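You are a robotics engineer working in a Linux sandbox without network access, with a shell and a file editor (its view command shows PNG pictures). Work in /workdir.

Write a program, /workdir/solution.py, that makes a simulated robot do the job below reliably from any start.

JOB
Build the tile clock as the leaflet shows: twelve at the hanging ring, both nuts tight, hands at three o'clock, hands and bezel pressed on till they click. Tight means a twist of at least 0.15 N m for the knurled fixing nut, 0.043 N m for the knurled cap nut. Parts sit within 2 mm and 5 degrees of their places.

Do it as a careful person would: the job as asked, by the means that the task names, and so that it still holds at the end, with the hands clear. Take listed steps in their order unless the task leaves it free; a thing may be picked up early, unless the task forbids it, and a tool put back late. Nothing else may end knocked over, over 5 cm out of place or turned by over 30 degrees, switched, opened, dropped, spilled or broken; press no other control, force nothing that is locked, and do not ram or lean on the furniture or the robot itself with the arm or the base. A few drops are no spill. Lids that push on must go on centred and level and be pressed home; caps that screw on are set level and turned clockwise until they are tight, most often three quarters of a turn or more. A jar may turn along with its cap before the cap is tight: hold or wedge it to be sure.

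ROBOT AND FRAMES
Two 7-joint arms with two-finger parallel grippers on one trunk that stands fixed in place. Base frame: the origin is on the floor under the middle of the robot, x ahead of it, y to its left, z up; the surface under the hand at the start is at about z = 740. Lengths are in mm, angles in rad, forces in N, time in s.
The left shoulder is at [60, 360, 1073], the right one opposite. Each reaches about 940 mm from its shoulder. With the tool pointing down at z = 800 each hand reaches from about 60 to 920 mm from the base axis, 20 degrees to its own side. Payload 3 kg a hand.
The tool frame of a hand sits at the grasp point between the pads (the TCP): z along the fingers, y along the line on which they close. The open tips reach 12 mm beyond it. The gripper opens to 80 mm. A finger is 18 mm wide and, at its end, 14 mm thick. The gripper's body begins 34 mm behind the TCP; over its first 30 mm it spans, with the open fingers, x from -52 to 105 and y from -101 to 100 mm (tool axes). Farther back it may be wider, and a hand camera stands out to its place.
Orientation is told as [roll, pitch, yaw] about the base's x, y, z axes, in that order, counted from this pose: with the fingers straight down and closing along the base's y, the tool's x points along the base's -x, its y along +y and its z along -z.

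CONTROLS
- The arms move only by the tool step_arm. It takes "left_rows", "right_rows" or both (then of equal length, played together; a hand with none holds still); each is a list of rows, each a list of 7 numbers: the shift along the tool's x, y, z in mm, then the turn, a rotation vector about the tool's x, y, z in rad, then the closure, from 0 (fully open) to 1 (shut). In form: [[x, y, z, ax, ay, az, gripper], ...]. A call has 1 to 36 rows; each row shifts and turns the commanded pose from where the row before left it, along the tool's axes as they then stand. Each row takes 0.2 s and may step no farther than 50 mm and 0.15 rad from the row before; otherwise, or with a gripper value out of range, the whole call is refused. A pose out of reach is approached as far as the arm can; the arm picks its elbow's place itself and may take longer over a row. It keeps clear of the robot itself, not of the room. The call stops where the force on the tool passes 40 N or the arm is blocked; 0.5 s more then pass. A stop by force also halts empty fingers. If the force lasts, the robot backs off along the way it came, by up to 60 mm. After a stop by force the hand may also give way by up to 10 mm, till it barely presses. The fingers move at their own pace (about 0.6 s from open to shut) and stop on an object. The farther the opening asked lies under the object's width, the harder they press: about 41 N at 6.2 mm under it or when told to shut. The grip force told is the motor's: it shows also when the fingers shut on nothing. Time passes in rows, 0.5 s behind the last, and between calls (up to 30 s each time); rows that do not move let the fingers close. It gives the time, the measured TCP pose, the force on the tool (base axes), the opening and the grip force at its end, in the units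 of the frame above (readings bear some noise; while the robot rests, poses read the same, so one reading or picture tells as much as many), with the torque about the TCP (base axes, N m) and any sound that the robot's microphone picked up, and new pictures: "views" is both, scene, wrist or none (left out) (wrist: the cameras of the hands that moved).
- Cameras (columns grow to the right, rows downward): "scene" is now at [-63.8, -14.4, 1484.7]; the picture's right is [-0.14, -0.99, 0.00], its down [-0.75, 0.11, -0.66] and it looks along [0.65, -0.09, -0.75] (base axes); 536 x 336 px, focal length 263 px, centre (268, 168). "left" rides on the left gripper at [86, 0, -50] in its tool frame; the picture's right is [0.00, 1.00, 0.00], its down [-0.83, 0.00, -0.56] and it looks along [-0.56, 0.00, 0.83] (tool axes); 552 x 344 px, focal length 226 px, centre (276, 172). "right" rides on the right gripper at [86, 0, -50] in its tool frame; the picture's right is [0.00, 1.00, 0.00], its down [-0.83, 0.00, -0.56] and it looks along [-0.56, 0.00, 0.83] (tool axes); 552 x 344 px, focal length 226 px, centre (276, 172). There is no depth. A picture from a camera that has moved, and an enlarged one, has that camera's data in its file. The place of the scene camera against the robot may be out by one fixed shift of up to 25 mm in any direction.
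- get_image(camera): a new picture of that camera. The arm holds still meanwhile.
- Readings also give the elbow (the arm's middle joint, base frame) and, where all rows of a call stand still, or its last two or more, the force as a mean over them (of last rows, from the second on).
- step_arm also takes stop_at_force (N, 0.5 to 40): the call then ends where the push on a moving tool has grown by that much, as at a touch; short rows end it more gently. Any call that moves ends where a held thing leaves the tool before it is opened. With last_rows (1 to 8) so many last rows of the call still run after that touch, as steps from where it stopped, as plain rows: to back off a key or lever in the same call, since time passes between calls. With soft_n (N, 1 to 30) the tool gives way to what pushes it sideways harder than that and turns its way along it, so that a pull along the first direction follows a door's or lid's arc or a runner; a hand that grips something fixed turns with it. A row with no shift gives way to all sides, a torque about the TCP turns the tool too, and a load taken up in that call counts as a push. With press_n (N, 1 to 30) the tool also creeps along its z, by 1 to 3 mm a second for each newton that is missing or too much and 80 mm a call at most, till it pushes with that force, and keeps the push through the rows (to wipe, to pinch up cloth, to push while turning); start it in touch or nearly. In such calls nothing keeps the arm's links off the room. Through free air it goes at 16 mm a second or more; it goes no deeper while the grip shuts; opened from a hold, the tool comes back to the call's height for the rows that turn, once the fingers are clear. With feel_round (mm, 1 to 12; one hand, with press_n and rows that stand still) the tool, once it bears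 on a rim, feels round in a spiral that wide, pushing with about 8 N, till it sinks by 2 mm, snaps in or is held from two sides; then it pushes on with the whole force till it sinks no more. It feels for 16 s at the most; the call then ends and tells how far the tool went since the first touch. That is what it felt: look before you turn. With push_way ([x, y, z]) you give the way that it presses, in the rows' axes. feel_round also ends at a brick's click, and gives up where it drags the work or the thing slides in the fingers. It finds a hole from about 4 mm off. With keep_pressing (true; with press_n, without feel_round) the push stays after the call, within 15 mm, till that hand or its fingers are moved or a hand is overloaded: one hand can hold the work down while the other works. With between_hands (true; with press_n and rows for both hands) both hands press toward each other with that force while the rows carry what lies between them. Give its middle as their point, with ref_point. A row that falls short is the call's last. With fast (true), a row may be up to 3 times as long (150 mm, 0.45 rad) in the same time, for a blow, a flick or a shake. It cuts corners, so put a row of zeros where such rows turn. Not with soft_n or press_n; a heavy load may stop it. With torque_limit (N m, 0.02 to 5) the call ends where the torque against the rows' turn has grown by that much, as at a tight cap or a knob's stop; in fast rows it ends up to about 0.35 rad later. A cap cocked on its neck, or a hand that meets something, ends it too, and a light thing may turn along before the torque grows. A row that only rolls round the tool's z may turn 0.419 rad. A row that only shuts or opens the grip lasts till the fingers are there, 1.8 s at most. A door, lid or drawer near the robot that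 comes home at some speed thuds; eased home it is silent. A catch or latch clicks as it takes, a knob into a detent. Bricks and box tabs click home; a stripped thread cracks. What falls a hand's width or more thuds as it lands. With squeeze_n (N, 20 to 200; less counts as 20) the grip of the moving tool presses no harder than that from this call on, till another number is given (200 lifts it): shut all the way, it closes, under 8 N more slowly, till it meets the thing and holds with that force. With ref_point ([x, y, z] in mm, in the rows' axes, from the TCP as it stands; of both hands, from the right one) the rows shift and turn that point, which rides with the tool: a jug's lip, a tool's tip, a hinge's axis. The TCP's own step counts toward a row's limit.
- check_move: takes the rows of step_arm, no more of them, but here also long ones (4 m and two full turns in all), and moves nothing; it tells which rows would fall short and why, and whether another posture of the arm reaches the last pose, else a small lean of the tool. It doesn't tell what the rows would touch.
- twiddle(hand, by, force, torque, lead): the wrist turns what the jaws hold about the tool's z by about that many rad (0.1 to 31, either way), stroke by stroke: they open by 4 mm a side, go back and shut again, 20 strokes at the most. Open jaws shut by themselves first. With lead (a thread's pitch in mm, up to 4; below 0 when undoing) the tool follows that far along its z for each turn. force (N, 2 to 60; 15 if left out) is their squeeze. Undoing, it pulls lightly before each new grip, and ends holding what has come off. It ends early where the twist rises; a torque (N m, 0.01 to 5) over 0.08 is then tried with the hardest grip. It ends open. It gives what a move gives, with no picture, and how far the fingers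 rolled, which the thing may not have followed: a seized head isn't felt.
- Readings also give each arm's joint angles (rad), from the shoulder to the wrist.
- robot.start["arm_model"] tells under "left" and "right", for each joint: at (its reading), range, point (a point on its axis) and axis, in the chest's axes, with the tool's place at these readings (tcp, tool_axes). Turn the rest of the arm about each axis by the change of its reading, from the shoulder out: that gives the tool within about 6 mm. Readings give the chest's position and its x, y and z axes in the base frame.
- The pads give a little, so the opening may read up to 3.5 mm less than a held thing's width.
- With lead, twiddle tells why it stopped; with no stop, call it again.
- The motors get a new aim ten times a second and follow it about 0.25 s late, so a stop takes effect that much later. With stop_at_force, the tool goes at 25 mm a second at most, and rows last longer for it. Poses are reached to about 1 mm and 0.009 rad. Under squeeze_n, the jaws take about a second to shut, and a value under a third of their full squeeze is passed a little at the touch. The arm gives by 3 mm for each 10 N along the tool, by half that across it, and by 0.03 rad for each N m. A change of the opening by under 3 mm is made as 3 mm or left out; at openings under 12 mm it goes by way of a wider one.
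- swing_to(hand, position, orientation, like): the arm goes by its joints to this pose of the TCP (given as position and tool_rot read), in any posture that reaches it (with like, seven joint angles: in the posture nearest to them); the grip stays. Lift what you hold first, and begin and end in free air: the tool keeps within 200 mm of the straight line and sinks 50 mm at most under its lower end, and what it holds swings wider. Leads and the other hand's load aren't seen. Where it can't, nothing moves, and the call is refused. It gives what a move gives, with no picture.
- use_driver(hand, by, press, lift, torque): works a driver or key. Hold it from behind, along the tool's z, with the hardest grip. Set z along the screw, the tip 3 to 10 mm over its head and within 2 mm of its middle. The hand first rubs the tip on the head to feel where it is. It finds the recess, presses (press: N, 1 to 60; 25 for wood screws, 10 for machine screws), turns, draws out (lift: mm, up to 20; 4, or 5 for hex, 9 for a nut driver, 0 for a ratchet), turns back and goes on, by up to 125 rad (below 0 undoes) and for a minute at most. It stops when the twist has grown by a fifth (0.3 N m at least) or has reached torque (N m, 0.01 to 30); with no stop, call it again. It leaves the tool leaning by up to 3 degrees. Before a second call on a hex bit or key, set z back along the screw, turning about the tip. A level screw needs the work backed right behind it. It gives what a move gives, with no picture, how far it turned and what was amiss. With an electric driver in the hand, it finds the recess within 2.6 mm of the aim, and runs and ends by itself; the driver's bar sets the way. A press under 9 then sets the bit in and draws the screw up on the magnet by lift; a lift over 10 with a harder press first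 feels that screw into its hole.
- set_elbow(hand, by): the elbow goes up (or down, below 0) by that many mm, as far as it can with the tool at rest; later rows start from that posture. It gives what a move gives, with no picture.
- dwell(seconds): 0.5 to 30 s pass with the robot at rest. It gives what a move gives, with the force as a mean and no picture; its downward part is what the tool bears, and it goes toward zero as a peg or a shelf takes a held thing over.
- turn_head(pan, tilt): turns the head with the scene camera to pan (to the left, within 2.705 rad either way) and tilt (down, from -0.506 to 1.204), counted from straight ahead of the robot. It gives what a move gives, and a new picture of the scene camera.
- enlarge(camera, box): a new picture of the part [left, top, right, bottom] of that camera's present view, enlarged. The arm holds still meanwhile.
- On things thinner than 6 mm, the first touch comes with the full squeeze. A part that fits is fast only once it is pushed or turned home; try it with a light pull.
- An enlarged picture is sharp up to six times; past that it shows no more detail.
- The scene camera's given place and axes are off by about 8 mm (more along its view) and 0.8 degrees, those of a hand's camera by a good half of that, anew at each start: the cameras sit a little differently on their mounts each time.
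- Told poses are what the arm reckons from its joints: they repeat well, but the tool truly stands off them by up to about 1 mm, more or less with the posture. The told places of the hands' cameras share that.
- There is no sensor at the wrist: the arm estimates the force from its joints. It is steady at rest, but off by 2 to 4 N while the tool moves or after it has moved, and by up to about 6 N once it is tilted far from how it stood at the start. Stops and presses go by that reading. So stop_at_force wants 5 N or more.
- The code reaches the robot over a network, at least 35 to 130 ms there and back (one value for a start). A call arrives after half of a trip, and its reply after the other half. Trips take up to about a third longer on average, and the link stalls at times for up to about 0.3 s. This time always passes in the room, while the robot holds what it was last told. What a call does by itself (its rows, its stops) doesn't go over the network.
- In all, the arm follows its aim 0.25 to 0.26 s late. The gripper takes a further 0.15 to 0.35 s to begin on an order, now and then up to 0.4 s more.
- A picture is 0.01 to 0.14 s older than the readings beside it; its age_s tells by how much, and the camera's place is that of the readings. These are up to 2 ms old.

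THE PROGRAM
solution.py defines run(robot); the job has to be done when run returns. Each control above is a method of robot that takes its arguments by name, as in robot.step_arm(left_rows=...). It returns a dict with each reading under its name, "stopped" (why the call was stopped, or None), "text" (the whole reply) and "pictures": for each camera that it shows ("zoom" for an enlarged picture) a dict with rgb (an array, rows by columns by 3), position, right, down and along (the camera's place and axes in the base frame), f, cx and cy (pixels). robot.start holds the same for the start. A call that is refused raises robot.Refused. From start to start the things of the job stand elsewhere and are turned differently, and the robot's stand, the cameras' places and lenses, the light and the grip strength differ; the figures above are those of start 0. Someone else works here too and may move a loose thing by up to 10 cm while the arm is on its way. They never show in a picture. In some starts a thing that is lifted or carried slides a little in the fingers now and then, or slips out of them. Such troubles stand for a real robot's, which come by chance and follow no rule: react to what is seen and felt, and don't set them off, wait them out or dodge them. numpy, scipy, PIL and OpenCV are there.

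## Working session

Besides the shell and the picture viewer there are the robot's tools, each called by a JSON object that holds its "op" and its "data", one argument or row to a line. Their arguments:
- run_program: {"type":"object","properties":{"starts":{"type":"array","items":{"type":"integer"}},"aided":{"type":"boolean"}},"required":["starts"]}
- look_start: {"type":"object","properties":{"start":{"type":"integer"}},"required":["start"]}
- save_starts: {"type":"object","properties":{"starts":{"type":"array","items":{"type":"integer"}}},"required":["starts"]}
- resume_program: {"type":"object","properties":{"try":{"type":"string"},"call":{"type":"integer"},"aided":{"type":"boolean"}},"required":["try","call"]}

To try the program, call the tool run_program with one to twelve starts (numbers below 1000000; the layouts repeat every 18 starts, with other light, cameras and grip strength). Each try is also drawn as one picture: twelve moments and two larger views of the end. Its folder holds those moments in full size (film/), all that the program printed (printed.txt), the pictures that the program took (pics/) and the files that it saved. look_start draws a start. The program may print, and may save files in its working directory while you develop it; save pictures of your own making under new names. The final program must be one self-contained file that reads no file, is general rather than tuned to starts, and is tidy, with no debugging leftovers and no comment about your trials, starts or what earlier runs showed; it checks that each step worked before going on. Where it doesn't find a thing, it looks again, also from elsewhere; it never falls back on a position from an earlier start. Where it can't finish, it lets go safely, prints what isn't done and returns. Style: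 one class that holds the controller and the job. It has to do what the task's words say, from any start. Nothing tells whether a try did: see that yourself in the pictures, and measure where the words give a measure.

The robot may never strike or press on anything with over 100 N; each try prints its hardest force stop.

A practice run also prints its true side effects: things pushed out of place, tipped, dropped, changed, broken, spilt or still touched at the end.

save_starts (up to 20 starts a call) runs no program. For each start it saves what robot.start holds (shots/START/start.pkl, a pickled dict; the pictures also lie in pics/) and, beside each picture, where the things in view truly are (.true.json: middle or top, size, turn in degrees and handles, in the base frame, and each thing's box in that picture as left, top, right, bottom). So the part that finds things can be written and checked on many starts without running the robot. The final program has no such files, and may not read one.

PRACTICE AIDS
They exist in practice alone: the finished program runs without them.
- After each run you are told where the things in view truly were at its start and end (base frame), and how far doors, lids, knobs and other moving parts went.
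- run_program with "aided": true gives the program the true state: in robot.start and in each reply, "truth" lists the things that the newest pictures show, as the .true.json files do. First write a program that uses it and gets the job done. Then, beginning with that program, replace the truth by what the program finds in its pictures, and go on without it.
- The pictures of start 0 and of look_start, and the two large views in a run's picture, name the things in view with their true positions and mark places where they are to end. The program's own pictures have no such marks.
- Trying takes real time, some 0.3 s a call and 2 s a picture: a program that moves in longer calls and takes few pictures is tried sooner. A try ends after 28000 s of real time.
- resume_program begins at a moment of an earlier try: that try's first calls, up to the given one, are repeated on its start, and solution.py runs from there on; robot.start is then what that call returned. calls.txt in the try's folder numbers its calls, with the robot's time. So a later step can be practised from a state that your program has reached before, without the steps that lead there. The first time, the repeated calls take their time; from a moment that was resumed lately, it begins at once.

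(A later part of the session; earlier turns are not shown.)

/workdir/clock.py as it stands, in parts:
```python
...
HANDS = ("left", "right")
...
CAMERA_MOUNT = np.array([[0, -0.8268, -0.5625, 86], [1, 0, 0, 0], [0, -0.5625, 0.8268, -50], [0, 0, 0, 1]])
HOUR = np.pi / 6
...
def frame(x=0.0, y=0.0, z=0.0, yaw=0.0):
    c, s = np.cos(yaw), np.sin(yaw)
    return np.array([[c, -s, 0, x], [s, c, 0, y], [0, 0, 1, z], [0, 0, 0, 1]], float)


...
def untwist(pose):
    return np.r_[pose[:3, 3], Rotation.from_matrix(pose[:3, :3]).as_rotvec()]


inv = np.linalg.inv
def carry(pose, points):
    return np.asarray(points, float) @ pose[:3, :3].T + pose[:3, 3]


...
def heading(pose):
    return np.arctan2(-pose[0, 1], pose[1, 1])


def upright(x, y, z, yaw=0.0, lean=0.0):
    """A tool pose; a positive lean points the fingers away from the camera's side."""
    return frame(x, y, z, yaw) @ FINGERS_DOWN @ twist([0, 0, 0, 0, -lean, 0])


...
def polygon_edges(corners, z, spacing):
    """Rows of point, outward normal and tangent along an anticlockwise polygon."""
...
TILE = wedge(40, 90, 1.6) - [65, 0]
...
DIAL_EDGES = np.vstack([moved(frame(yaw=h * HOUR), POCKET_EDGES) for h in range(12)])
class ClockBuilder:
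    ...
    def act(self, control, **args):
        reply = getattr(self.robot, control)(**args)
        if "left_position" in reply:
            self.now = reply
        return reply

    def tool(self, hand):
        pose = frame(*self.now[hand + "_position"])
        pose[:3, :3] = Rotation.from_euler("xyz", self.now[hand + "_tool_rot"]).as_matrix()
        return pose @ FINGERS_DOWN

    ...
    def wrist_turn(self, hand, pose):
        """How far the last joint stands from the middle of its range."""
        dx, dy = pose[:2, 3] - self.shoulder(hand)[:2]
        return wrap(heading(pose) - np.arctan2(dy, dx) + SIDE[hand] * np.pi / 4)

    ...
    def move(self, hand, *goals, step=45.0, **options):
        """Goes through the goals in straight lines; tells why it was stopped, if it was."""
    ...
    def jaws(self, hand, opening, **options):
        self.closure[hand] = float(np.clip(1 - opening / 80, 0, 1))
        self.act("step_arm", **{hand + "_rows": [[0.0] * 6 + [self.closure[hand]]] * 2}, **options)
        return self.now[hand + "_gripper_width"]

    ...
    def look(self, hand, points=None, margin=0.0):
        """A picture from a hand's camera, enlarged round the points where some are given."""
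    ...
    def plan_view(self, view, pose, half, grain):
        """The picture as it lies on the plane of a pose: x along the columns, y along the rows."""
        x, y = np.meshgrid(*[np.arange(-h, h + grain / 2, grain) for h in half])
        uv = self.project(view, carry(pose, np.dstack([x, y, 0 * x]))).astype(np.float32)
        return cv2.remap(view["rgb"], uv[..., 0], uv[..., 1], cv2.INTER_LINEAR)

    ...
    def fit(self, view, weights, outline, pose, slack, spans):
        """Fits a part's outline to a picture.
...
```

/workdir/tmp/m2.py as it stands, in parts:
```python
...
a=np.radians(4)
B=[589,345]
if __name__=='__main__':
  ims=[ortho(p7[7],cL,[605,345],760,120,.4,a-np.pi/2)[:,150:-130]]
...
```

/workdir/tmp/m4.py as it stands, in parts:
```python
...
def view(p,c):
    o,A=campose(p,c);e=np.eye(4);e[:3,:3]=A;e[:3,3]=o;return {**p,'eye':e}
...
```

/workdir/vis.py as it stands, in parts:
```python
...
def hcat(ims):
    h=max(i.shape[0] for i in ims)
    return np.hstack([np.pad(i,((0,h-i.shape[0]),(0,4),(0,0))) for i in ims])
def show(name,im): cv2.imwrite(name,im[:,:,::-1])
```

View /workdir/tmp/a.png

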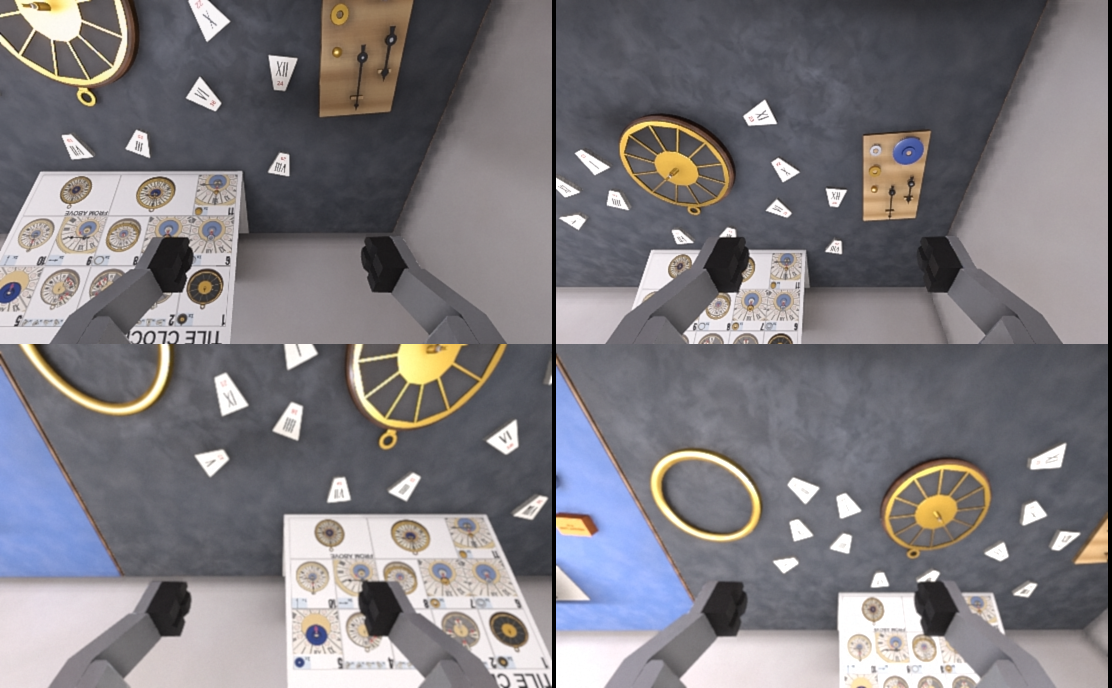

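```bash
cd /workdir && cat > exp.py <<'EOF'
import sys,os; sys.path.insert(0,'/workdir')
from clock import *
import pickle
np.set_printoptions(precision=2,suppress=True,linewidth=170)
NUM=dict(zip('twelve one two three four five six seven eight nine ten eleven'.split(),range(12)))
def prism(edges,bottom,top,view):
    def outline(pose):
        eye=carry(inv(pose),view['eye'][:3,3])
        e=edges.copy(); facing=np.sum((eye-e[:,:3])*e[:,3:6],1)>0
        e[:,2]=np.where(facing,bottom,top); return e
    return outline
TE=polygon_edges(TILE,0,2)
def setup(robot,start=0):
    sys.stdout=open('log.txt','w',buffering=1)
    if 'pictures' not in robot.start or 'left' not in robot.start['pictures'] or 'right' not in robot.start['pictures']:
        robot.start['pictures']=pickle.load(open(f'/workdir/shots/{start}/start.pkl','rb'))['pictures']
    b=ClockBuilder(robot)
    M=pickle.load(open('/workdir/tmp/mounts.pkl','rb'))
    for h in HANDS: b.mount[h]=M[start,h]
    V,T=pickle.load(open(f'/workdir/runs/008_start{start}/views.pkl','rb'))
    return b,T
def st(b,h,tag=''):
    n=b.now; print(tag,'t',round(n['clock'],1),np.array(n[h+'_position']),np.degrees(n[h+'_tool_rot']),'F',n[h+'_contact_force'],'T',n[h+'_ft_torque'],'w',n[h+'_gripper_width'],n[h+'_grasp_force'],'|',n.get('stopped'),'|',{k:v for k,v in n.items() if 'sound' in k or 'heard' in k})
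def u6(P): 
    x=untwist(P); x[3:]=np.degrees(x[3:]); return x
EOF
cat > solution.py <<'EOF'
import sys; sys.path.insert(0,'/workdir')
from exp import *
def run(robot):
    b,T=setup(robot)
    c=T['round walnut clock case']; C=frame(*c['centre'][:2],764,np.radians(c['yaw']+90))@frame(-16)
    b.move('right',upright(380,-420,950))
    h='left'; V=[]
    for name in ('twelve','six','ten','eleven'):
        t=T[f'hour {name} tile']; P=frame(*t['centre'][:2],750,np.radians(t['yaw']+90))
        seat=lambda C:C@frame(yaw=-NUM[name]*HOUR)@frame(65,0,7)
        G=min((upright(0,0,6.5,s*np.pi/2) for s in (1,-1)),key=lambda G:max(abs(b.wrist_turn(h,P@G)),abs(b.wrist_turn(h,seat(C)@G))))
        b.closure[h]=0.1
        b.move(h,frame(z=70)@P@G@frame(20))
        v=b.look(h,carry(P,np.c_[TILE,np.zeros(4)]),8); V.append(v)
        P2,sh,m=b.fit(v,(.33,.34,.33),prism(TE,-10,0,v),P,np.array([5,5,.3,.003,.003,.1]),(4,2,1))
        print(name,'fit',u6(inv(P)@P2),sh); P=P2
        b.move(h,frame(z=20)@P@G,P@G); st(b,h,'at grip')
        print('err',u6(inv(P@G)@b.tool(h)))
        b.jaws(h,0,squeeze_n=25); st(b,h,'shut')
        held=inv(b.tool(h))@P
        b.move(h,frame(z=70)@b.tool(h))
        v=b.look(h,carry(b.tool(h)@held,np.c_[TILE,np.zeros(4)]),8); V.append(v)
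        P2,sh,m=b.fit(v,(.33,.34,.33),prism(TE,-10,0,v),v['tool']@held,np.array([2,2,1,.03,.03,.03]),(3,2,1))
        print('held',u6(G@held),u6(G@inv(v['tool'])@P2),sh)
        b.move(h,frame(z=60)@seat(C)@G)
        v=b.look(h,C[:3,3],100); V.append(v)
        C2,sh,m=b.fit(v,(.6,.4,0),lambda p:DIAL_EDGES,C,np.array([5,5,.5,.005,.005,.03]),(4,2,1))
        print('case',u6(inv(C)@C2),sh); C=frame(*C2[:2,3],764,heading(C2))
        held=inv(G)@frame(0,(G@held)[1,3],0)
        goal=seat(C)@inv(held)
        b.move(h,frame(z=8)@goal); st(b,h,'hover'); print('err',u6(inv(seat(C))@b.tool(h)@held))
        b.move(h,frame(z=-3)@goal,stop_at_force=6,step=2); st(b,h,'down'); print('err',u6(inv(seat(C))@b.tool(h)@held))
        print(b.now['text'])
        r=b.act('step_arm',left_rows=[[0]*6+[1]]*3,press_n=8,feel_round=2); st(b,h,'feel'); print(r['text']); print('err',u6(inv(seat(C))@b.tool(h)@held))
        b.jaws(h,58); b.move(h,frame(z=70)@b.tool(h))
        v=b.look(h,C[:3,3],100); V.append(v)
    pickle.dump(V,open('views.pkl','wb'))
EOF
```

```text
(no output)
```

{"op": "run_program", "data": {
  "starts": [0]
}}

```text
start 0: the program ran to its end; ended at 94 s after 57 calls; force stops 1, the hardest at 40 N; side effects: none; picture: runs/009_start0/film.png
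truly, at the start (base frame, mm): round walnut clock case middle [574.0, -77.0, 770.0], turned -97.0 degrees; hour one tile middle [549.0, -252.0, 745.0], turned -66.0 degrees; hour two tile middle [512.0, -338.0, 745.0], turned -39.0 degrees; hour three tile middle [767.0, -30.0, 745.0], turned -116.0 degrees; hour four tile middle [649.0, -255.0, 745.0], turned -110.0 degrees; hour five tile middle [716.0, -389.0, 745.0], turned -154.0 degrees; hour six tile middle [682.0, 110.0, 745.0], turned 139.0 degrees; hour seven tile middle [775.0, -158.0, 745.0], turned -83.0 degrees; hour eight tile middle [815.0, 240.0, 745.0], turned -103.0 degrees; hour nine tile middle [611.0, -352.0, 745.0], turned -71.0 degrees; hour ten tile middle [567.0, 131.0, 745.0], turned -56.0 degrees; hour eleven tile middle [456.0, 100.0, 745.0], turned 19.0 degrees; hour twelve tile middle [645.0, 237.0, 745.0], turned 84.0 degrees; blue centre disc middle [522.0, 375.0, 760.0], turned -86.0 degrees; thick steel washer middle [519.0, 313.0, 758.0], turned -86.0 degrees; knurled fixing nut middle [567.0, 316.0, 757.0], turned -86.0 degrees
truly, at the end (base frame, mm): round walnut clock case middle [574.0, -75.0, 770.0], turned -97.0 degrees; hour one tile middle [549.0, -252.0, 745.0], turned -66.0 degrees; hour two tile middle [512.0, -338.0, 745.0], turned -39.0 degrees; hour three tile middle [767.0, -30.0, 745.0], turned -116.0 degrees; hour four tile middle [649.0, -255.0, 745.0], turned -110.0 degrees; hour five tile middle [716.0, -389.0, 745.0], turned -154.0 degrees; hour six tile middle [493.0, -65.0, 765.0], turned 83.0 degrees; hour seven tile middle [775.0, -158.0, 745.0], turned -83.0 degrees; hour eight tile middle [815.0, 240.0, 745.0], turned -103.0 degrees; hour nine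 tile middle [611.0, -352.0, 745.0], turned -71.0 degrees; hour ten tile middle [597.0, -21.0, 765.0], turned -36.0 degrees; hour eleven tile middle [617.0, -47.0, 765.0], turned -67.0 degrees; hour twelve tile middle [622.0, -80.0, 765.0], turned -96.0 degrees; blue centre disc middle [522.0, 375.0, 760.0], turned -86.0 degrees; thick steel washer middle [519.0, 313.0, 758.0], turned -86.0 degrees; knurled fixing nut middle [567.0, 316.0, 757.0], turned -86.0 degrees
```

```bash
cd /workdir && cat runs/009_start0/log.txt; rm -f tmp/a.png; python -c "
import pickle,numpy as np,cv2
from vis import *
V=pickle.load(open('runs/009_start0/views.pkl','rb'))
S=[cv2.resize(v['rgb'],(414,258),interpolation=cv2.INTER_AREA) for v in V]
print(V[0]['rgb'].shape)
show('tmp/a.png',np.vstack([hcat(S[i:i+4]) for i in range(0,16,4)]))
"
```

```text
twelve fit [ 0.43 -1.23 -0.73  0.2  -0.03 -0.01] 1.0
at grip t 6.4 [644.5 238.4 755.9] [ 0.23  0.34 84.  ] F [0.7, -1.0, -0.4] T [0.07, 0.05, -0.1] w 72.0 0.1 | None | {}
err [-0.08  0.22 -0.13 -0.2   0.14 -0.01]
shut t 8.3 [644.5 238.3 755.7] [ 0.23  0.23 83.48] F [0.6, 1.0, -1.5] T [-0.1, 0.02, -0.09] w 49.3 23.4 | None | {}
held [-0.23 -0.02  0.07 -0.03  0.2   0.51] [ 0.12 -0.59 -0.02 -0.76  0.15  0.23] 0.9382716049382716
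case [-0.28  0.29 -0.83  0.07  0.07 -0.31] 0.90625
hover t 16.2 [622.3 -83.7 785.8] [  0.     0.23 -97.92] F [1.1, -1.5, -0.2] T [0.02, 0.04, 0.0] w 49.3 22.8 | None | {}
err [ 0.05 -0.7   8.3   0.23 -0.   -0.61]
down t 17.9 [622.6 -83.4 775.8] [  0.     0.11 -97.29] F [2.6, -0.5, 2.8] T [0.07, 0.32, -0.1] w 49.3 23.2 | None | {}
err [ 0.3  -0.38 -1.7   0.11  0.    0.02]
clock: 17.9
left_position: [622.6, -83.4, 775.8]
left_tool_rot: [0.0, 0.002, -1.698]
left_contact_force: [2.6, -0.5, 2.8]
left_ft_torque: [0.07, 0.32, -0.1]
left_gripper_width: 49.3
left_grasp_force: 23.2
left_joint angles: [0.243, 1.025, 0.553, 1.421, -0.625, 0.878, -0.714]
left_elbow: [347.1, 244.0, 1176.9]
right_position: [379.5, -419.7, 949.8]
right_tool_rot: [0.0, 0.0, 0.0]
right_contact_force: [-0.3, 0.3, 1.5]
right_ft_torque: [-0.08, -0.05, -0.11]
right_gripper_width: 80.0
right_grasp_force: 0.0
right_joint angles: [0.03, -0.513, -0.251, 2.915, -0.183, 0.733, -0.054]
right_elbow: [-25.1, -383.1, 1388.1]
left joints allow a turn about the tool's z of: [3.142, -3.491]
chest position: [0.1, 0.0, 1072.8]
chest axes: [[1.0, 0.0, 0.0], [0.0, 1.0, 0.0], [0.0, 0.0, 1.0]]
head pan, tilt: [-0.143, 0.855]
feel t 22.5 [622.6 -83.  775.8] [  0.     0.   -96.49] F [-0.2, 0.1, 0.6] T [-0.03, -0.07, -0.15] w 49.3 22.3 | stopped in row 3 (left hand): it sank and bears again, or is held from two sides; the commanded pose is now the measured one | {}
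clock: 22.5
left_position: [622.6, -83.0, 775.8]
left_tool_rot: [0.0, 0.0, -1.684]
left_contact_force: [-0.2, 0.1, 0.6]
left_mean force: [0.03, 0.04, 6.8]
left_ft_torque: [-0.03, -0.07, -0.15]
left_gripper_width: 49.3
left_grasp_force: 22.3
left_joint angles: [0.244, 1.021, 0.548, 1.422, -0.618, 0.874, -0.702]
left_elbow: [346.9, 244.0, 1178.0]
right_position: [379.6, -419.7, 949.7]
right_tool_rot: [0.0, 0.0, 0.0]
right_contact_force: [0.9, 0.8, 2.3]
right_mean force: [-0.1, 0.79, 1.54]
right_ft_torque: [-0.05, 0.11, -0.12]
right_gripper_width: 80.0
right_grasp_force: 0.1
right_joint angles: [0.03, -0.513, -0.251, 2.915, -0.183, 0.733, -0.054]
right_elbow: [-25.1, -383.1, 1388.1]
left joints allow a turn about the tool's z of: [3.142, -3.491]
the left tool went since the first touch: [0.0, 0.3, 0.0]
chest position: [0.2, 0.0, 1072.8]
chest axes: [[1.0, 0.0, -0.0001], [0.0, 1.0, 0.0], [0.0001, 0.0, 1.0]]
head pan, tilt: [-0.143, 0.855]
stopped in row 3 (left hand): it sank and bears again, or is held from two sides; the commanded pose is now the measured one
err [ 0.25  0.   -1.7   0.    0.    0.82]
six fit [-0.52 -0.15 -0.85 -0.2  -0.02 -0.57] 1.0
at grip t 28.1 [682.7 110.3 755.5] [  0.11   0.4  -41.48] F [0.7, -0.6, -1.1] T [0.07, 0.06, -0.15] w 72.3 0.2 | None | {}
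err [-0.45  0.17  0.14 -0.14  0.2  -0.09]
shut t 30.1 [682.7 111.6 755.2] [  0.11   0.4  -41.48] F [0.6, -0.6, 0.0] T [0.04, 0.06, -0.07] w 49.3 23.0 | None | {}
held [ 1.16  0.43  0.45  0.2  -0.14 -0.09] [ 0.04  0.49  0.12  0.77  0.18 -0.01] 0.9259259259259259
case [ 0.3  -0.17 -0.62  0.1   0.03  0.06] 0.8307291666666666
hover t 34.4 [493.7 -66.2 785.7] [  0.11  -0.17 -97.12] F [-0.7, 0.9, -2.3] T [-0.01, -0.1, -0.03] w 49.3 22.7 | None | {}
err [ 0.02 -0.09  8.2   0.17  0.11  0.13]
down t 36.5 [493.5 -66.4 776. ] [  0.     0.4  -97.23] F [1.3, -0.4, -0.3] T [0.1, 0.29, -0.18] w 49.3 22.9 | stopped in row 6 (left hand): the force on the tool changed by as much as was asked; the commanded pose now lies on the row's line, as far along as the tool got | {}
err [ 0.21  0.07 -1.5  -0.4  -0.    0.01]
clock: 36.5
left_position: [493.5, -66.4, 776.0]
left_tool_rot: [0.0, 0.007, -1.697]
left_contact_force: [1.3, -0.4, -0.3]
left_ft_torque: [0.1, 0.29, -0.18]
left_gripper_width: 49.3
left_grasp_force: 22.9
left_joint angles: [0.215, 0.768, 0.564, 1.927, -0.674, 0.648, -0.485]
left_elbow: [313.9, 259.2, 1252.0]
right_position: [379.5, -419.8, 949.7]
right_tool_rot: [0.0, 0.0, 0.0]
right_contact_force: [-0.5, 0.0, 0.9]
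right_ft_torque: [-0.04, 0.07, -0.16]
right_gripper_width: 80.0
right_grasp_force: 0.0
right_joint angles: [0.03, -0.513, -0.251, 2.915, -0.183, 0.733, -0.054]
right_elbow: [-25.1, -383.1, 1388.1]
left joints allow a turn about the tool's z of: [3.316, -3.665]
chest position: [0.1, 0.0, 1072.8]
chest axes: [[1.0, 0.0, 0.0], [0.0, 1.0, 0.0], [0.0, 0.0, 1.0]]
head pan, tilt: [-0.143, 0.855]
stopped in row 6 (left hand): the force on the tool changed by as much as was asked; the commanded pose now lies on the row's line, as far along as the tool got
feel t 41.5 [493.7 -66.1 776. ] [  0.     0.11 -97.17] F [0.6, 0.0, -1.3] T [0.09, 0.01, -0.15] w 49.3 23.3 | stopped in row 3 (left hand): the force on the tool passed its limit at 40 N (the readings are from after the stop); the commanded pose is now the measured one | {}
clock: 41.5
left_position: [493.7, -66.1, 776.0]
left_tool_rot: [0.0, 0.002, -1.696]
left_contact_force: [0.6, 0.0, -1.3]
left_mean force: [-0.69, -0.19, 7.05]
left_ft_torque: [0.09, 0.01, -0.15]
left_gripper_width: 49.3
left_grasp_force: 23.3
left_joint angles: [0.213, 0.766, 0.564, 1.929, -0.67, 0.642, -0.49]
left_elbow: [314.2, 259.9, 1251.9]
right_position: [379.5, -419.8, 949.7]
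right_tool_rot: [0.0, 0.0, 0.0]
right_contact_force: [0.0, -0.3, 0.9]
right_mean force: [-0.2, 0.12, 0.75]
right_ft_torque: [-0.02, 0.16, -0.1]
right_gripper_width: 80.0
right_grasp_force: 0.0
right_joint angles: [0.03, -0.513, -0.251, 2.915, -0.183, 0.733, -0.054]
right_elbow: [-25.1, -383.1, 1388.1]
left joints allow a turn about the tool's z of: [3.316, -3.665]
the left tool went since the first touch: [0.1, 0.2, 0.0]
chest position: [0.1, 0.0, 1072.8]
chest axes: [[1.0, 0.0, 0.0], [0.0, 1.0, 0.0], [0.0, 0.0, 1.0]]
head pan, tilt: [-0.143, 0.855]
stops so far: 1, the hardest at 40 N
stopped in row 3 (left hand): the force on the tool passed its limit at 40 N (the readings are from after the stop); the commanded pose is now the measured one
err [ 0.04 -0.22 -1.5  -0.11 -0.    0.07]
ten fit [-0.56 -0.22 -0.66  0.17  0.    0.13] 1.0
at grip t 47.0 [566.5 131.1 755.8] [  0.11   0.17 -56.09] F [1.8, 0.6, -1.9] T [-0.03, 0.15, -0.08] w 72.3 0.0 | None | {}
err [ 0.6   0.2   0.04 -0.12  0.01  0.22]
shut t 49.1 [566.6 131.4 755.7] [  0.11   0.17 -55.98] F [2.5, 0.9, -1.8] T [-0.08, 0.2, -0.12] w 49.3 22.9 | None | {}
held [-0.47 -0.79  0.14 -0.01  0.12  0.11] [ 0.11 -1.2  -0.05 -0.54  0.19  0.18] 0.9629629629629629
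case [-0.03  0.5  -0.62  0.16  0.06 -0.19] 0.796875
hover t 52.6 [597.8 -22.4 786. ] [  0.    -0.11 -37.3 ] F [0.5, 0.0, -0.5] T [0.08, 0.01, -0.01] w 49.3 22.5 | None | {}
err [ 0.4  -0.64  8.5  -0.11 -0.    0.14]
down t 54.4 [597.  -22.5 776. ] [  0.    -0.11 -37.53] F [2.6, -1.9, 1.3] T [0.23, -0.07, -0.11] w 49.3 22.8 | None | {}
err [-0.17 -0.07 -1.5  -0.11  0.   -0.09]
clock: 54.4
left_position: [597.0, -22.5, 776.0]
left_tool_rot: [0.0, -0.002, -0.655]
left_contact_force: [2.6, -1.9, 1.3]
left_ft_torque: [0.23, -0.07, -0.11]
left_gripper_width: 49.3
left_grasp_force: 22.8
left_joint angles: [0.276, 0.812, 0.37, 1.733, -0.433, 0.675, 0.227]
left_elbow: [323.0, 255.0, 1235.1]
right_position: [379.4, -419.7, 949.8]
right_tool_rot: [0.0, 0.0, 0.0]
right_contact_force: [0.1, -0.7, 0.9]
right_ft_torque: [0.1, 0.22, -0.05]
right_gripper_width: 80.0
right_grasp_force: 0.0
right_joint angles: [0.03, -0.513, -0.25, 2.915, -0.183, 0.735, -0.054]
right_elbow: [-25.1, -383.1, 1388.1]
left joints allow a turn about the tool's z of: [4.189, -2.618]
chest position: [0.1, 0.0, 1072.8]
chest axes: [[1.0, 0.0, 0.0], [0.0, 1.0, 0.0], [0.0, 0.0, 1.0]]
head pan, tilt: [-0.143, 0.855]
stops so far: 1, the hardest at 40 N
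feel t 71.4 [596.7 -20.8 776. ] [  0.     0.17 -35.7 ] F [-8.7, -3.2, 8.7] T [0.01, 0.1, -0.57] w 49.3 22.7 | None | {}
clock: 71.4
left_position: [596.7, -20.8, 776.0]
left_tool_rot: [0.0, 0.003, -0.623]
left_contact_force: [-8.7, -3.2, 8.7]
left_mean force: [0.25, -1.72, 6.39]
left_ft_torque: [0.01, 0.1, -0.57]
left_gripper_width: 49.3
left_grasp_force: 22.7
left_joint angles: [0.29, 0.808, 0.354, 1.733, -0.41, 0.679, 0.243]
left_elbow: [321.9, 252.0, 1235.1]
right_position: [379.1, -419.6, 949.9]
right_tool_rot: [0.0, 0.0, 0.0]
right_contact_force: [-0.2, 0.2, 0.3]
right_mean force: [-0.32, -0.09, 0.81]
right_ft_torque: [-0.03, 0.21, 0.0]
right_gripper_width: 80.0
right_grasp_force: 0.0
right_joint angles: [0.03, -0.513, -0.25, 2.915, -0.183, 0.733, -0.054]
right_elbow: [-25.1, -383.1, 1388.1]
left joints allow a turn about the tool's z of: [4.189, -2.618]
the left tool went since the first touch: [-0.1, 1.6, 0.0]
chest position: [-0.3, 0.0, 1072.8]
chest axes: [[1.0, 0.0, 0.0004], [0.0, 1.0, 0.0], [-0.0004, 0.0, 1.0]]
head pan, tilt: [-0.143, 0.855]
stops so far: 1, the hardest at 40 N
err [ 1.03  1.24 -1.5   0.17  0.    1.74]
eleven fit [ 0.76 -0.48 -0.82  0.18 -0.02 -0.23] 1.0
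at grip t 78.2 [456.5 101.  755.7] [ 0.    0.   18.62] F [1.0, -0.1, -0.8] T [0.11, 0.16, -0.04] w 72.3 0.1 | None | {}
err [-0.29  0.03 -0.02  0.02 -0.18  0.15]
shut t 80.4 [456.4 101.  755.6] [ 0.    0.   18.62] F [1.1, -0.2, -1.1] T [0.12, 0.18, -0.04] w 49.3 24.2 | None | {}
held [-0.06  0.22  0.08  0.18 -0.02  0.15] [ 0.09 -0.35 -0.01 -0.26  0.09  0.15] 0.9876543209876543
case [-0.29  1.13 -0.19  0.11 -0.04  0.51] 0.7239583333333334
hover t 85.8 [618.1 -47.9 784.9] [ -0.23  -0.11 -66.92] F [-0.1, -0.3, -2.4] T [0.17, 0.03, -0.03] w 49.3 24.5 | None | {}
err [ 0.18  0.01  7.4  -0.11  0.23  0.  ]
down t 87.6 [618.  -47.8 776.1] [  0.     0.29 -66.98] F [1.2, -2.3, 0.2] T [0.1, 0.04, -0.03] w 49.3 24.1 | None | {}
err [ 0.15  0.19 -1.4   0.29 -0.   -0.06]
clock: 87.6
left_position: [618.0, -47.8, 776.1]
left_tool_rot: [0.0, 0.005, -1.169]
left_contact_force: [1.2, -2.3, 0.2]
left_ft_torque: [0.1, 0.04, -0.03]
left_gripper_width: 49.3
left_grasp_force: 24.1
left_joint angles: [0.264, 0.913, 0.435, 1.566, -0.497, 0.78, -0.258]
left_elbow: [337.0, 249.0, 1207.0]
right_position: [379.6, -419.8, 949.7]
right_tool_rot: [0.0, 0.0, 0.0]
right_contact_force: [-0.3, 0.6, 1.1]
right_ft_torque: [-0.01, 0.09, -0.01]
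right_gripper_width: 80.0
right_grasp_force: 0.1
right_joint angles: [0.03, -0.511, -0.25, 2.915, -0.183, 0.733, -0.054]
right_elbow: [-25.1, -383.1, 1388.1]
left joints allow a turn about the tool's z of: [3.665, -2.967]
chest position: [0.1, -0.1, 1072.8]
chest axes: [[1.0, 0.0, 0.0], [0.0, 1.0, 0.0001], [0.0, -0.0001, 1.0]]
head pan, tilt: [-0.143, 0.855]
stops so far: 1, the hardest at 40 N
feel t 92.0 [617.7 -47.3 776.1] [  0.    -0.17 -66.98] F [0.3, 0.5, -0.4] T [0.09, 0.03, -0.07] w 49.3 24.0 | stopped in row 3 (left hand): it sank and bears again, or is held from two sides; the commanded pose is now the measured one | {}
clock: 92.0
left_position: [617.7, -47.3, 776.1]
left_tool_rot: [0.0, -0.003, -1.169]
left_contact_force: [0.3, 0.5, -0.4]
left_mean force: [-0.94, -0.44, 6.99]
left_ft_torque: [0.09, 0.03, -0.07]
left_gripper_width: 49.3
left_grasp_force: 24.0
left_joint angles: [0.26, 0.909, 0.435, 1.576, -0.496, 0.764, -0.262]
left_elbow: [335.9, 250.9, 1207.9]
right_position: [379.6, -419.7, 949.8]
right_tool_rot: [0.0, 0.0, 0.0]
right_contact_force: [0.0, 0.8, 0.9]
right_mean force: [-0.12, 0.73, 1.04]
right_ft_torque: [-0.06, 0.15, 0.02]
right_gripper_width: 80.0
right_grasp_force: 0.0
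right_joint angles: [0.03, -0.511, -0.25, 2.915, -0.183, 0.733, -0.054]
right_elbow: [-24.1, -383.0, 1388.0]
left joints allow a turn about the tool's z of: [3.665, -2.967]
the left tool went since the first touch: [-0.5, 0.4, 0.0]
chest position: [0.1, 0.0, 1072.8]
chest axes: [[1.0, 0.0, 0.0], [0.0, 1.0, 0.0], [0.0, 0.0, 1.0]]
head pan, tilt: [-0.143, 0.855]
stops so far: 1, the hardest at 40 N
stopped in row 3 (left hand): it sank and bears again, or is held from two sides; the commanded pose is now the measured one
err [ 0.07  0.71 -1.4  -0.17  0.   -0.06]
(344, 552, 3)
```

View /workdir/tmp/a.png

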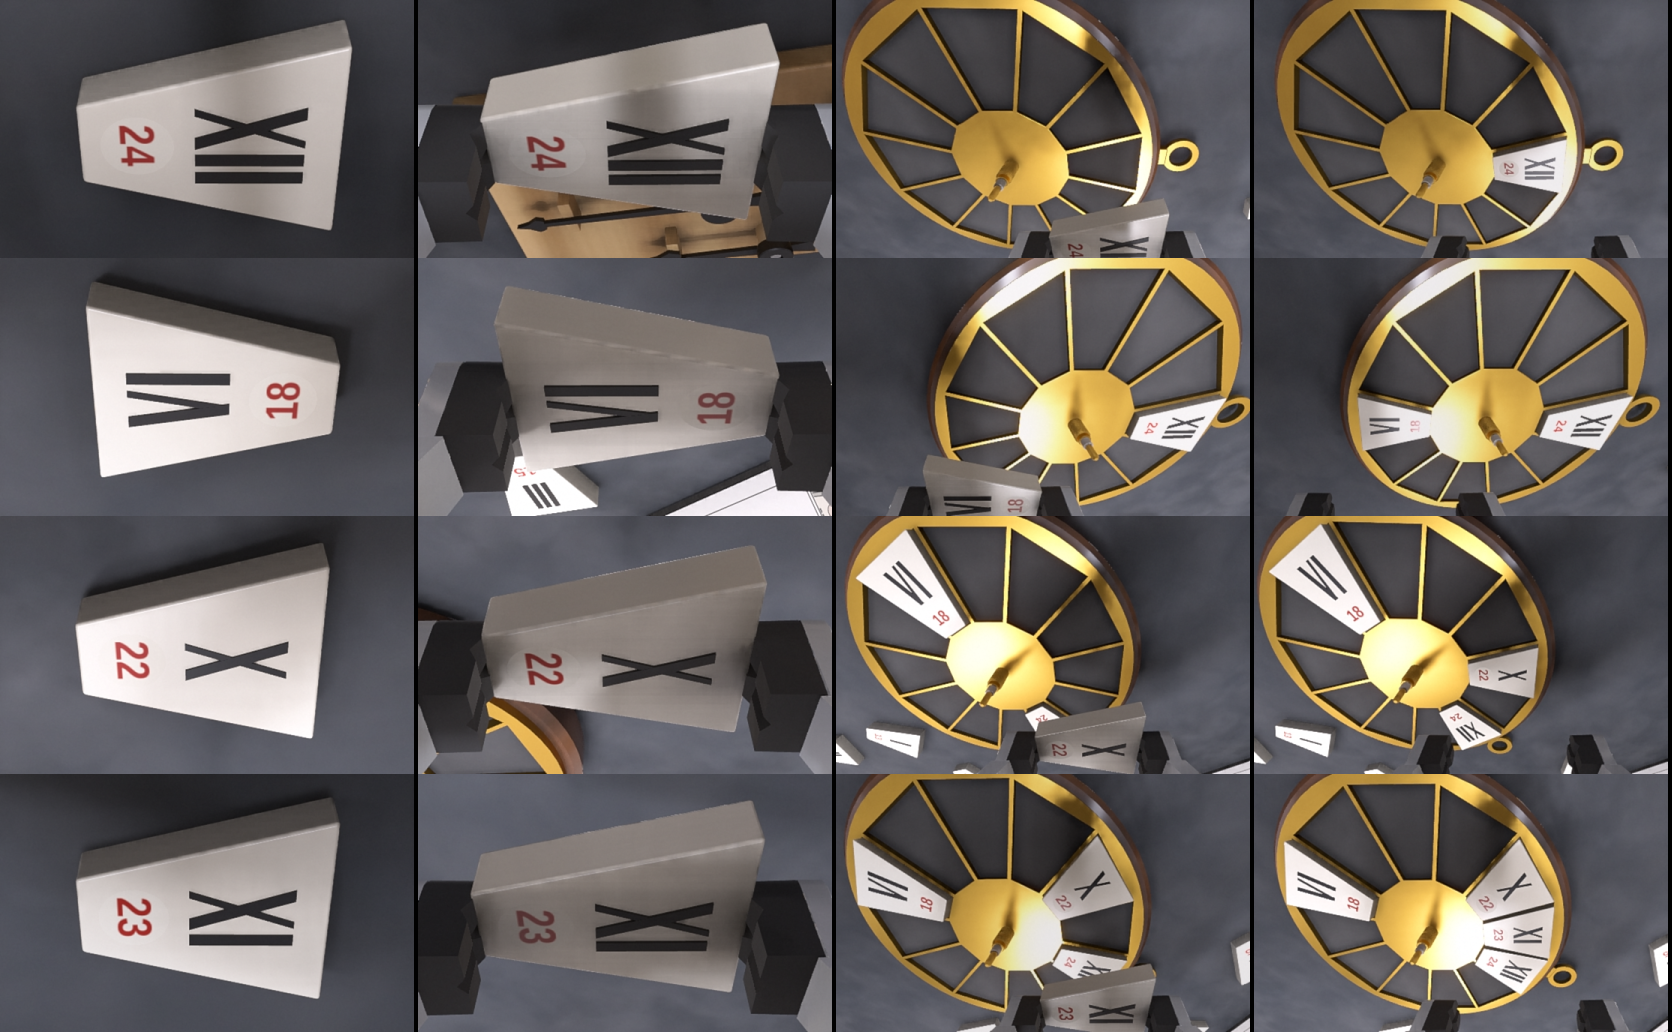

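```bash
cd /workdir
rm -f tmp/a.png; python -c "
import pickle,numpy as np,cv2
from vis import *
V=pickle.load(open('runs/007_start0/pics.pkl','rb'))
print(type(V),len(V))
idx=[0,3,6,9,12,15,18,1,21,22,23,24,25,26,27,28]
S=[cv2.resize(V[i]['rgb'],(414,258),interpolation=cv2.INTER_AREA) for i in idx]
show('tmp/a.png',np.vstack([hcat(S[i:i+4]) for i in range(0,16,4)]))
"
```

```text
<class 'list'> 40
```

View /workdir/tmp/a.png

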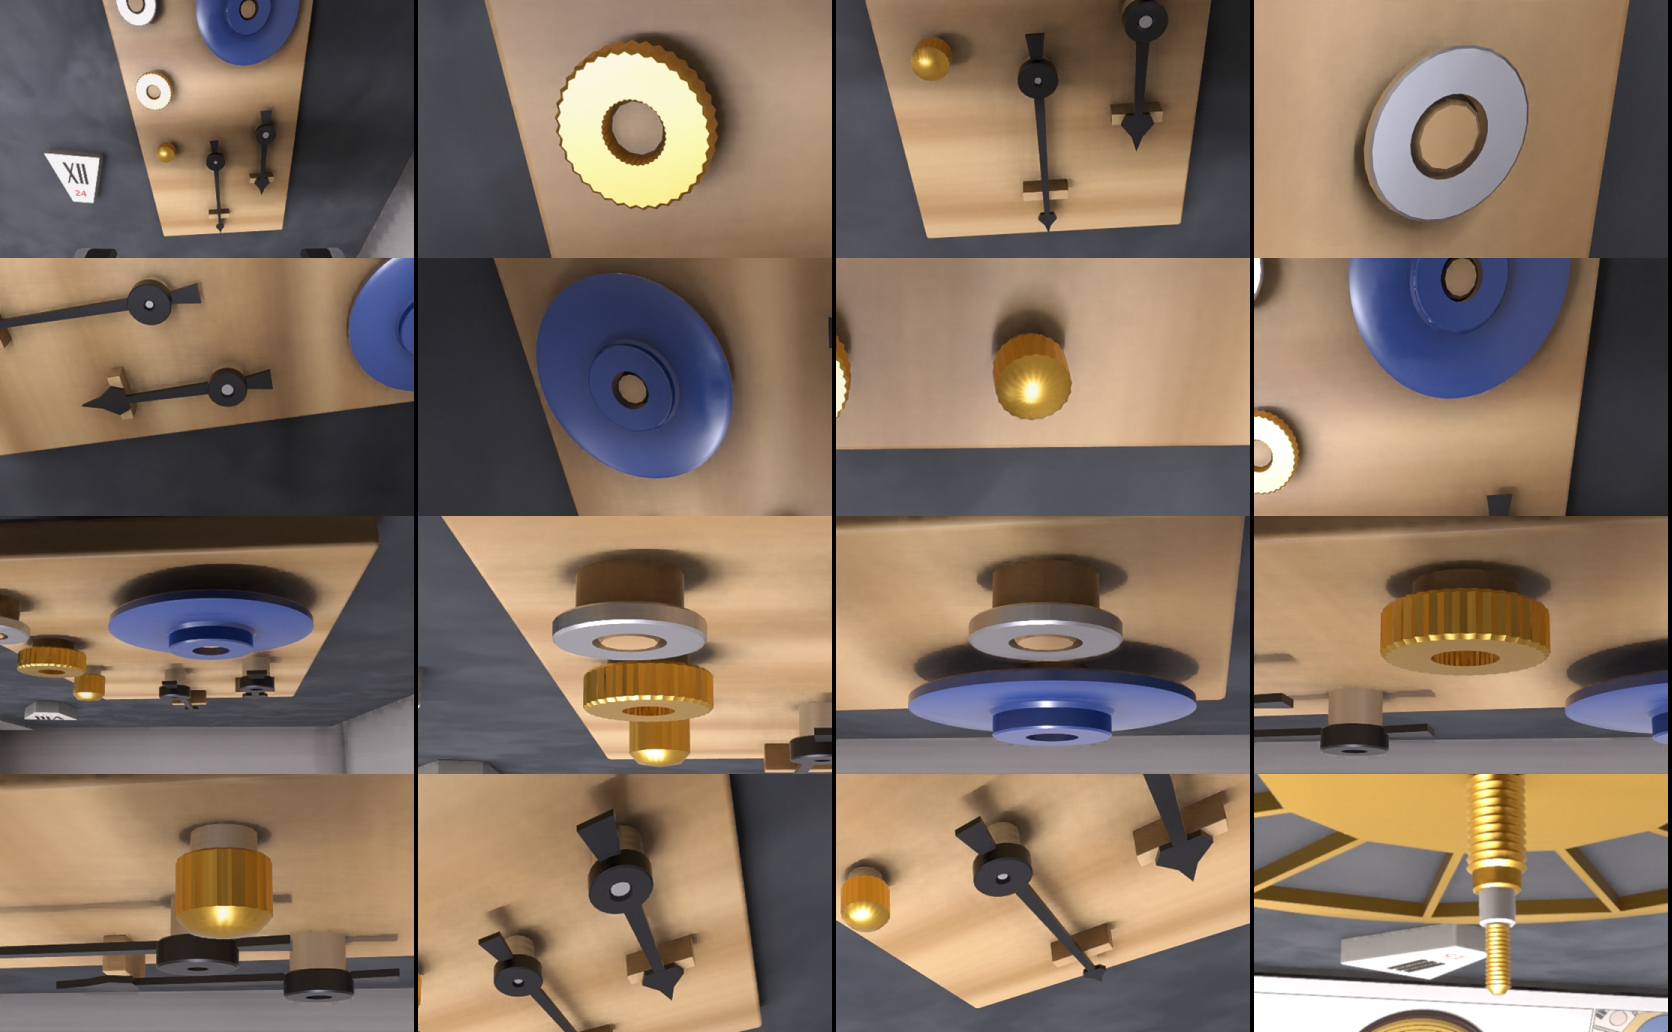

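```bash
cd /workdir && cat tmp/m2.py; cat > tmp/m5.py <<'EOF'
import sys; sys.path.insert(0,'/workdir')
from vis import *
from clock import *
np.set_printoptions(precision=2,suppress=True,linewidth=170)
b=ClockBuilder.__new__(ClockBuilder)
M=pickle.load(open('tmp/mounts.pkl','rb'))
P=pickle.load(open('runs/007_start0/pics.pkl','rb'))
def mk(p,h='left'):
    tool=frame(*p['tool'][0]); ax=np.array([p['right'],p['down'],p['along']],float).T
    tool[:3,:3]=Rotation.from_matrix(ax@CAMERA_MOUNT[:3,:3].T).as_matrix()
    return {**p,'tool':tool,'eye':tool@M[0,h],'hand':h}
V=[mk(p,'left' if i<28 else 'right') for i,p in enumerate(P)]
def grid(im,half,grain,tick=10):
    im=im.copy()
    for x in np.arange(-(half[0]//tick)*tick,half[0],tick):
        u=int(round((x+half[0])/grain)); im[::5,u]=(0,255,255); cv2.putText(im,str(int(x)),(u,10),0,.35,(0,255,0),1)
    for y in np.arange(-(half[1]//tick)*tick,half[1],tick):
        u=int(round((y+half[1])/grain)); im[u,::5]=(0,255,255); cv2.putText(im,str(int(y)),(0,u),0,.35,(0,255,0),1)
    return im
if __name__=='__main__':
    B=frame(519,313,759.5,np.radians(4))
    ims=[grid(b.plan_view(V[i],B@frame(130,57),(70,32),.1),(70,32),.1) for i in (6,12)]
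    show('tmp/a.png',np.vstack(ims))
EOF
rm -f tmp/a.png; python tmp/m5.py
```

```text
import sys; sys.path.insert(0,'/workdir')
from vis import *
from clock import CAMERA_MOUNT,untwist,inv
np.set_printoptions(precision=2,suppress=True,linewidth=170)
p7=[retool(p) for p in pickle.load(open('runs/007_start0/pics.pkl','rb'))]
M=pickle.load(open('tmp/mounts.pkl','rb'))
cL=untwist(inv(CAMERA_MOUNT)@M[0,'left']);cR=untwist(inv(CAMERA_MOUNT)@M[0,'right'])
a=np.radians(4)
B=[589,345]
if __name__=='__main__':
  ims=[ortho(p7[7],cL,[605,345],760,120,.4,a-np.pi/2)[:,150:-130]]
  im=ims[0]
  W=np.array([519,313]);U=np.array([np.cos(a),np.sin(a)]);V=np.array([-np.sin(a),np.cos(a)])
  for k,(i,u,v) in enumerate(((12,90,73),(13,118,37))):
    c=W+U*(u+25)+V*v
    o=ortho(p7[i],cL,c,759,60,.2,a-np.pi/2)[:,200:400]
    o[::50,::4]=(0,255,0);o[::4,::50]=(0,255,0)
    ims.append(o)
  c=W+U*96
  ims.append(np.vstack([ortho(p7[i],cL,W+U*u,z,15,.1,a-np.pi/2) for i,u,z in((11,96,762),(10,48,761))]))
  show('tmp/a.png',hcat(ims))
```

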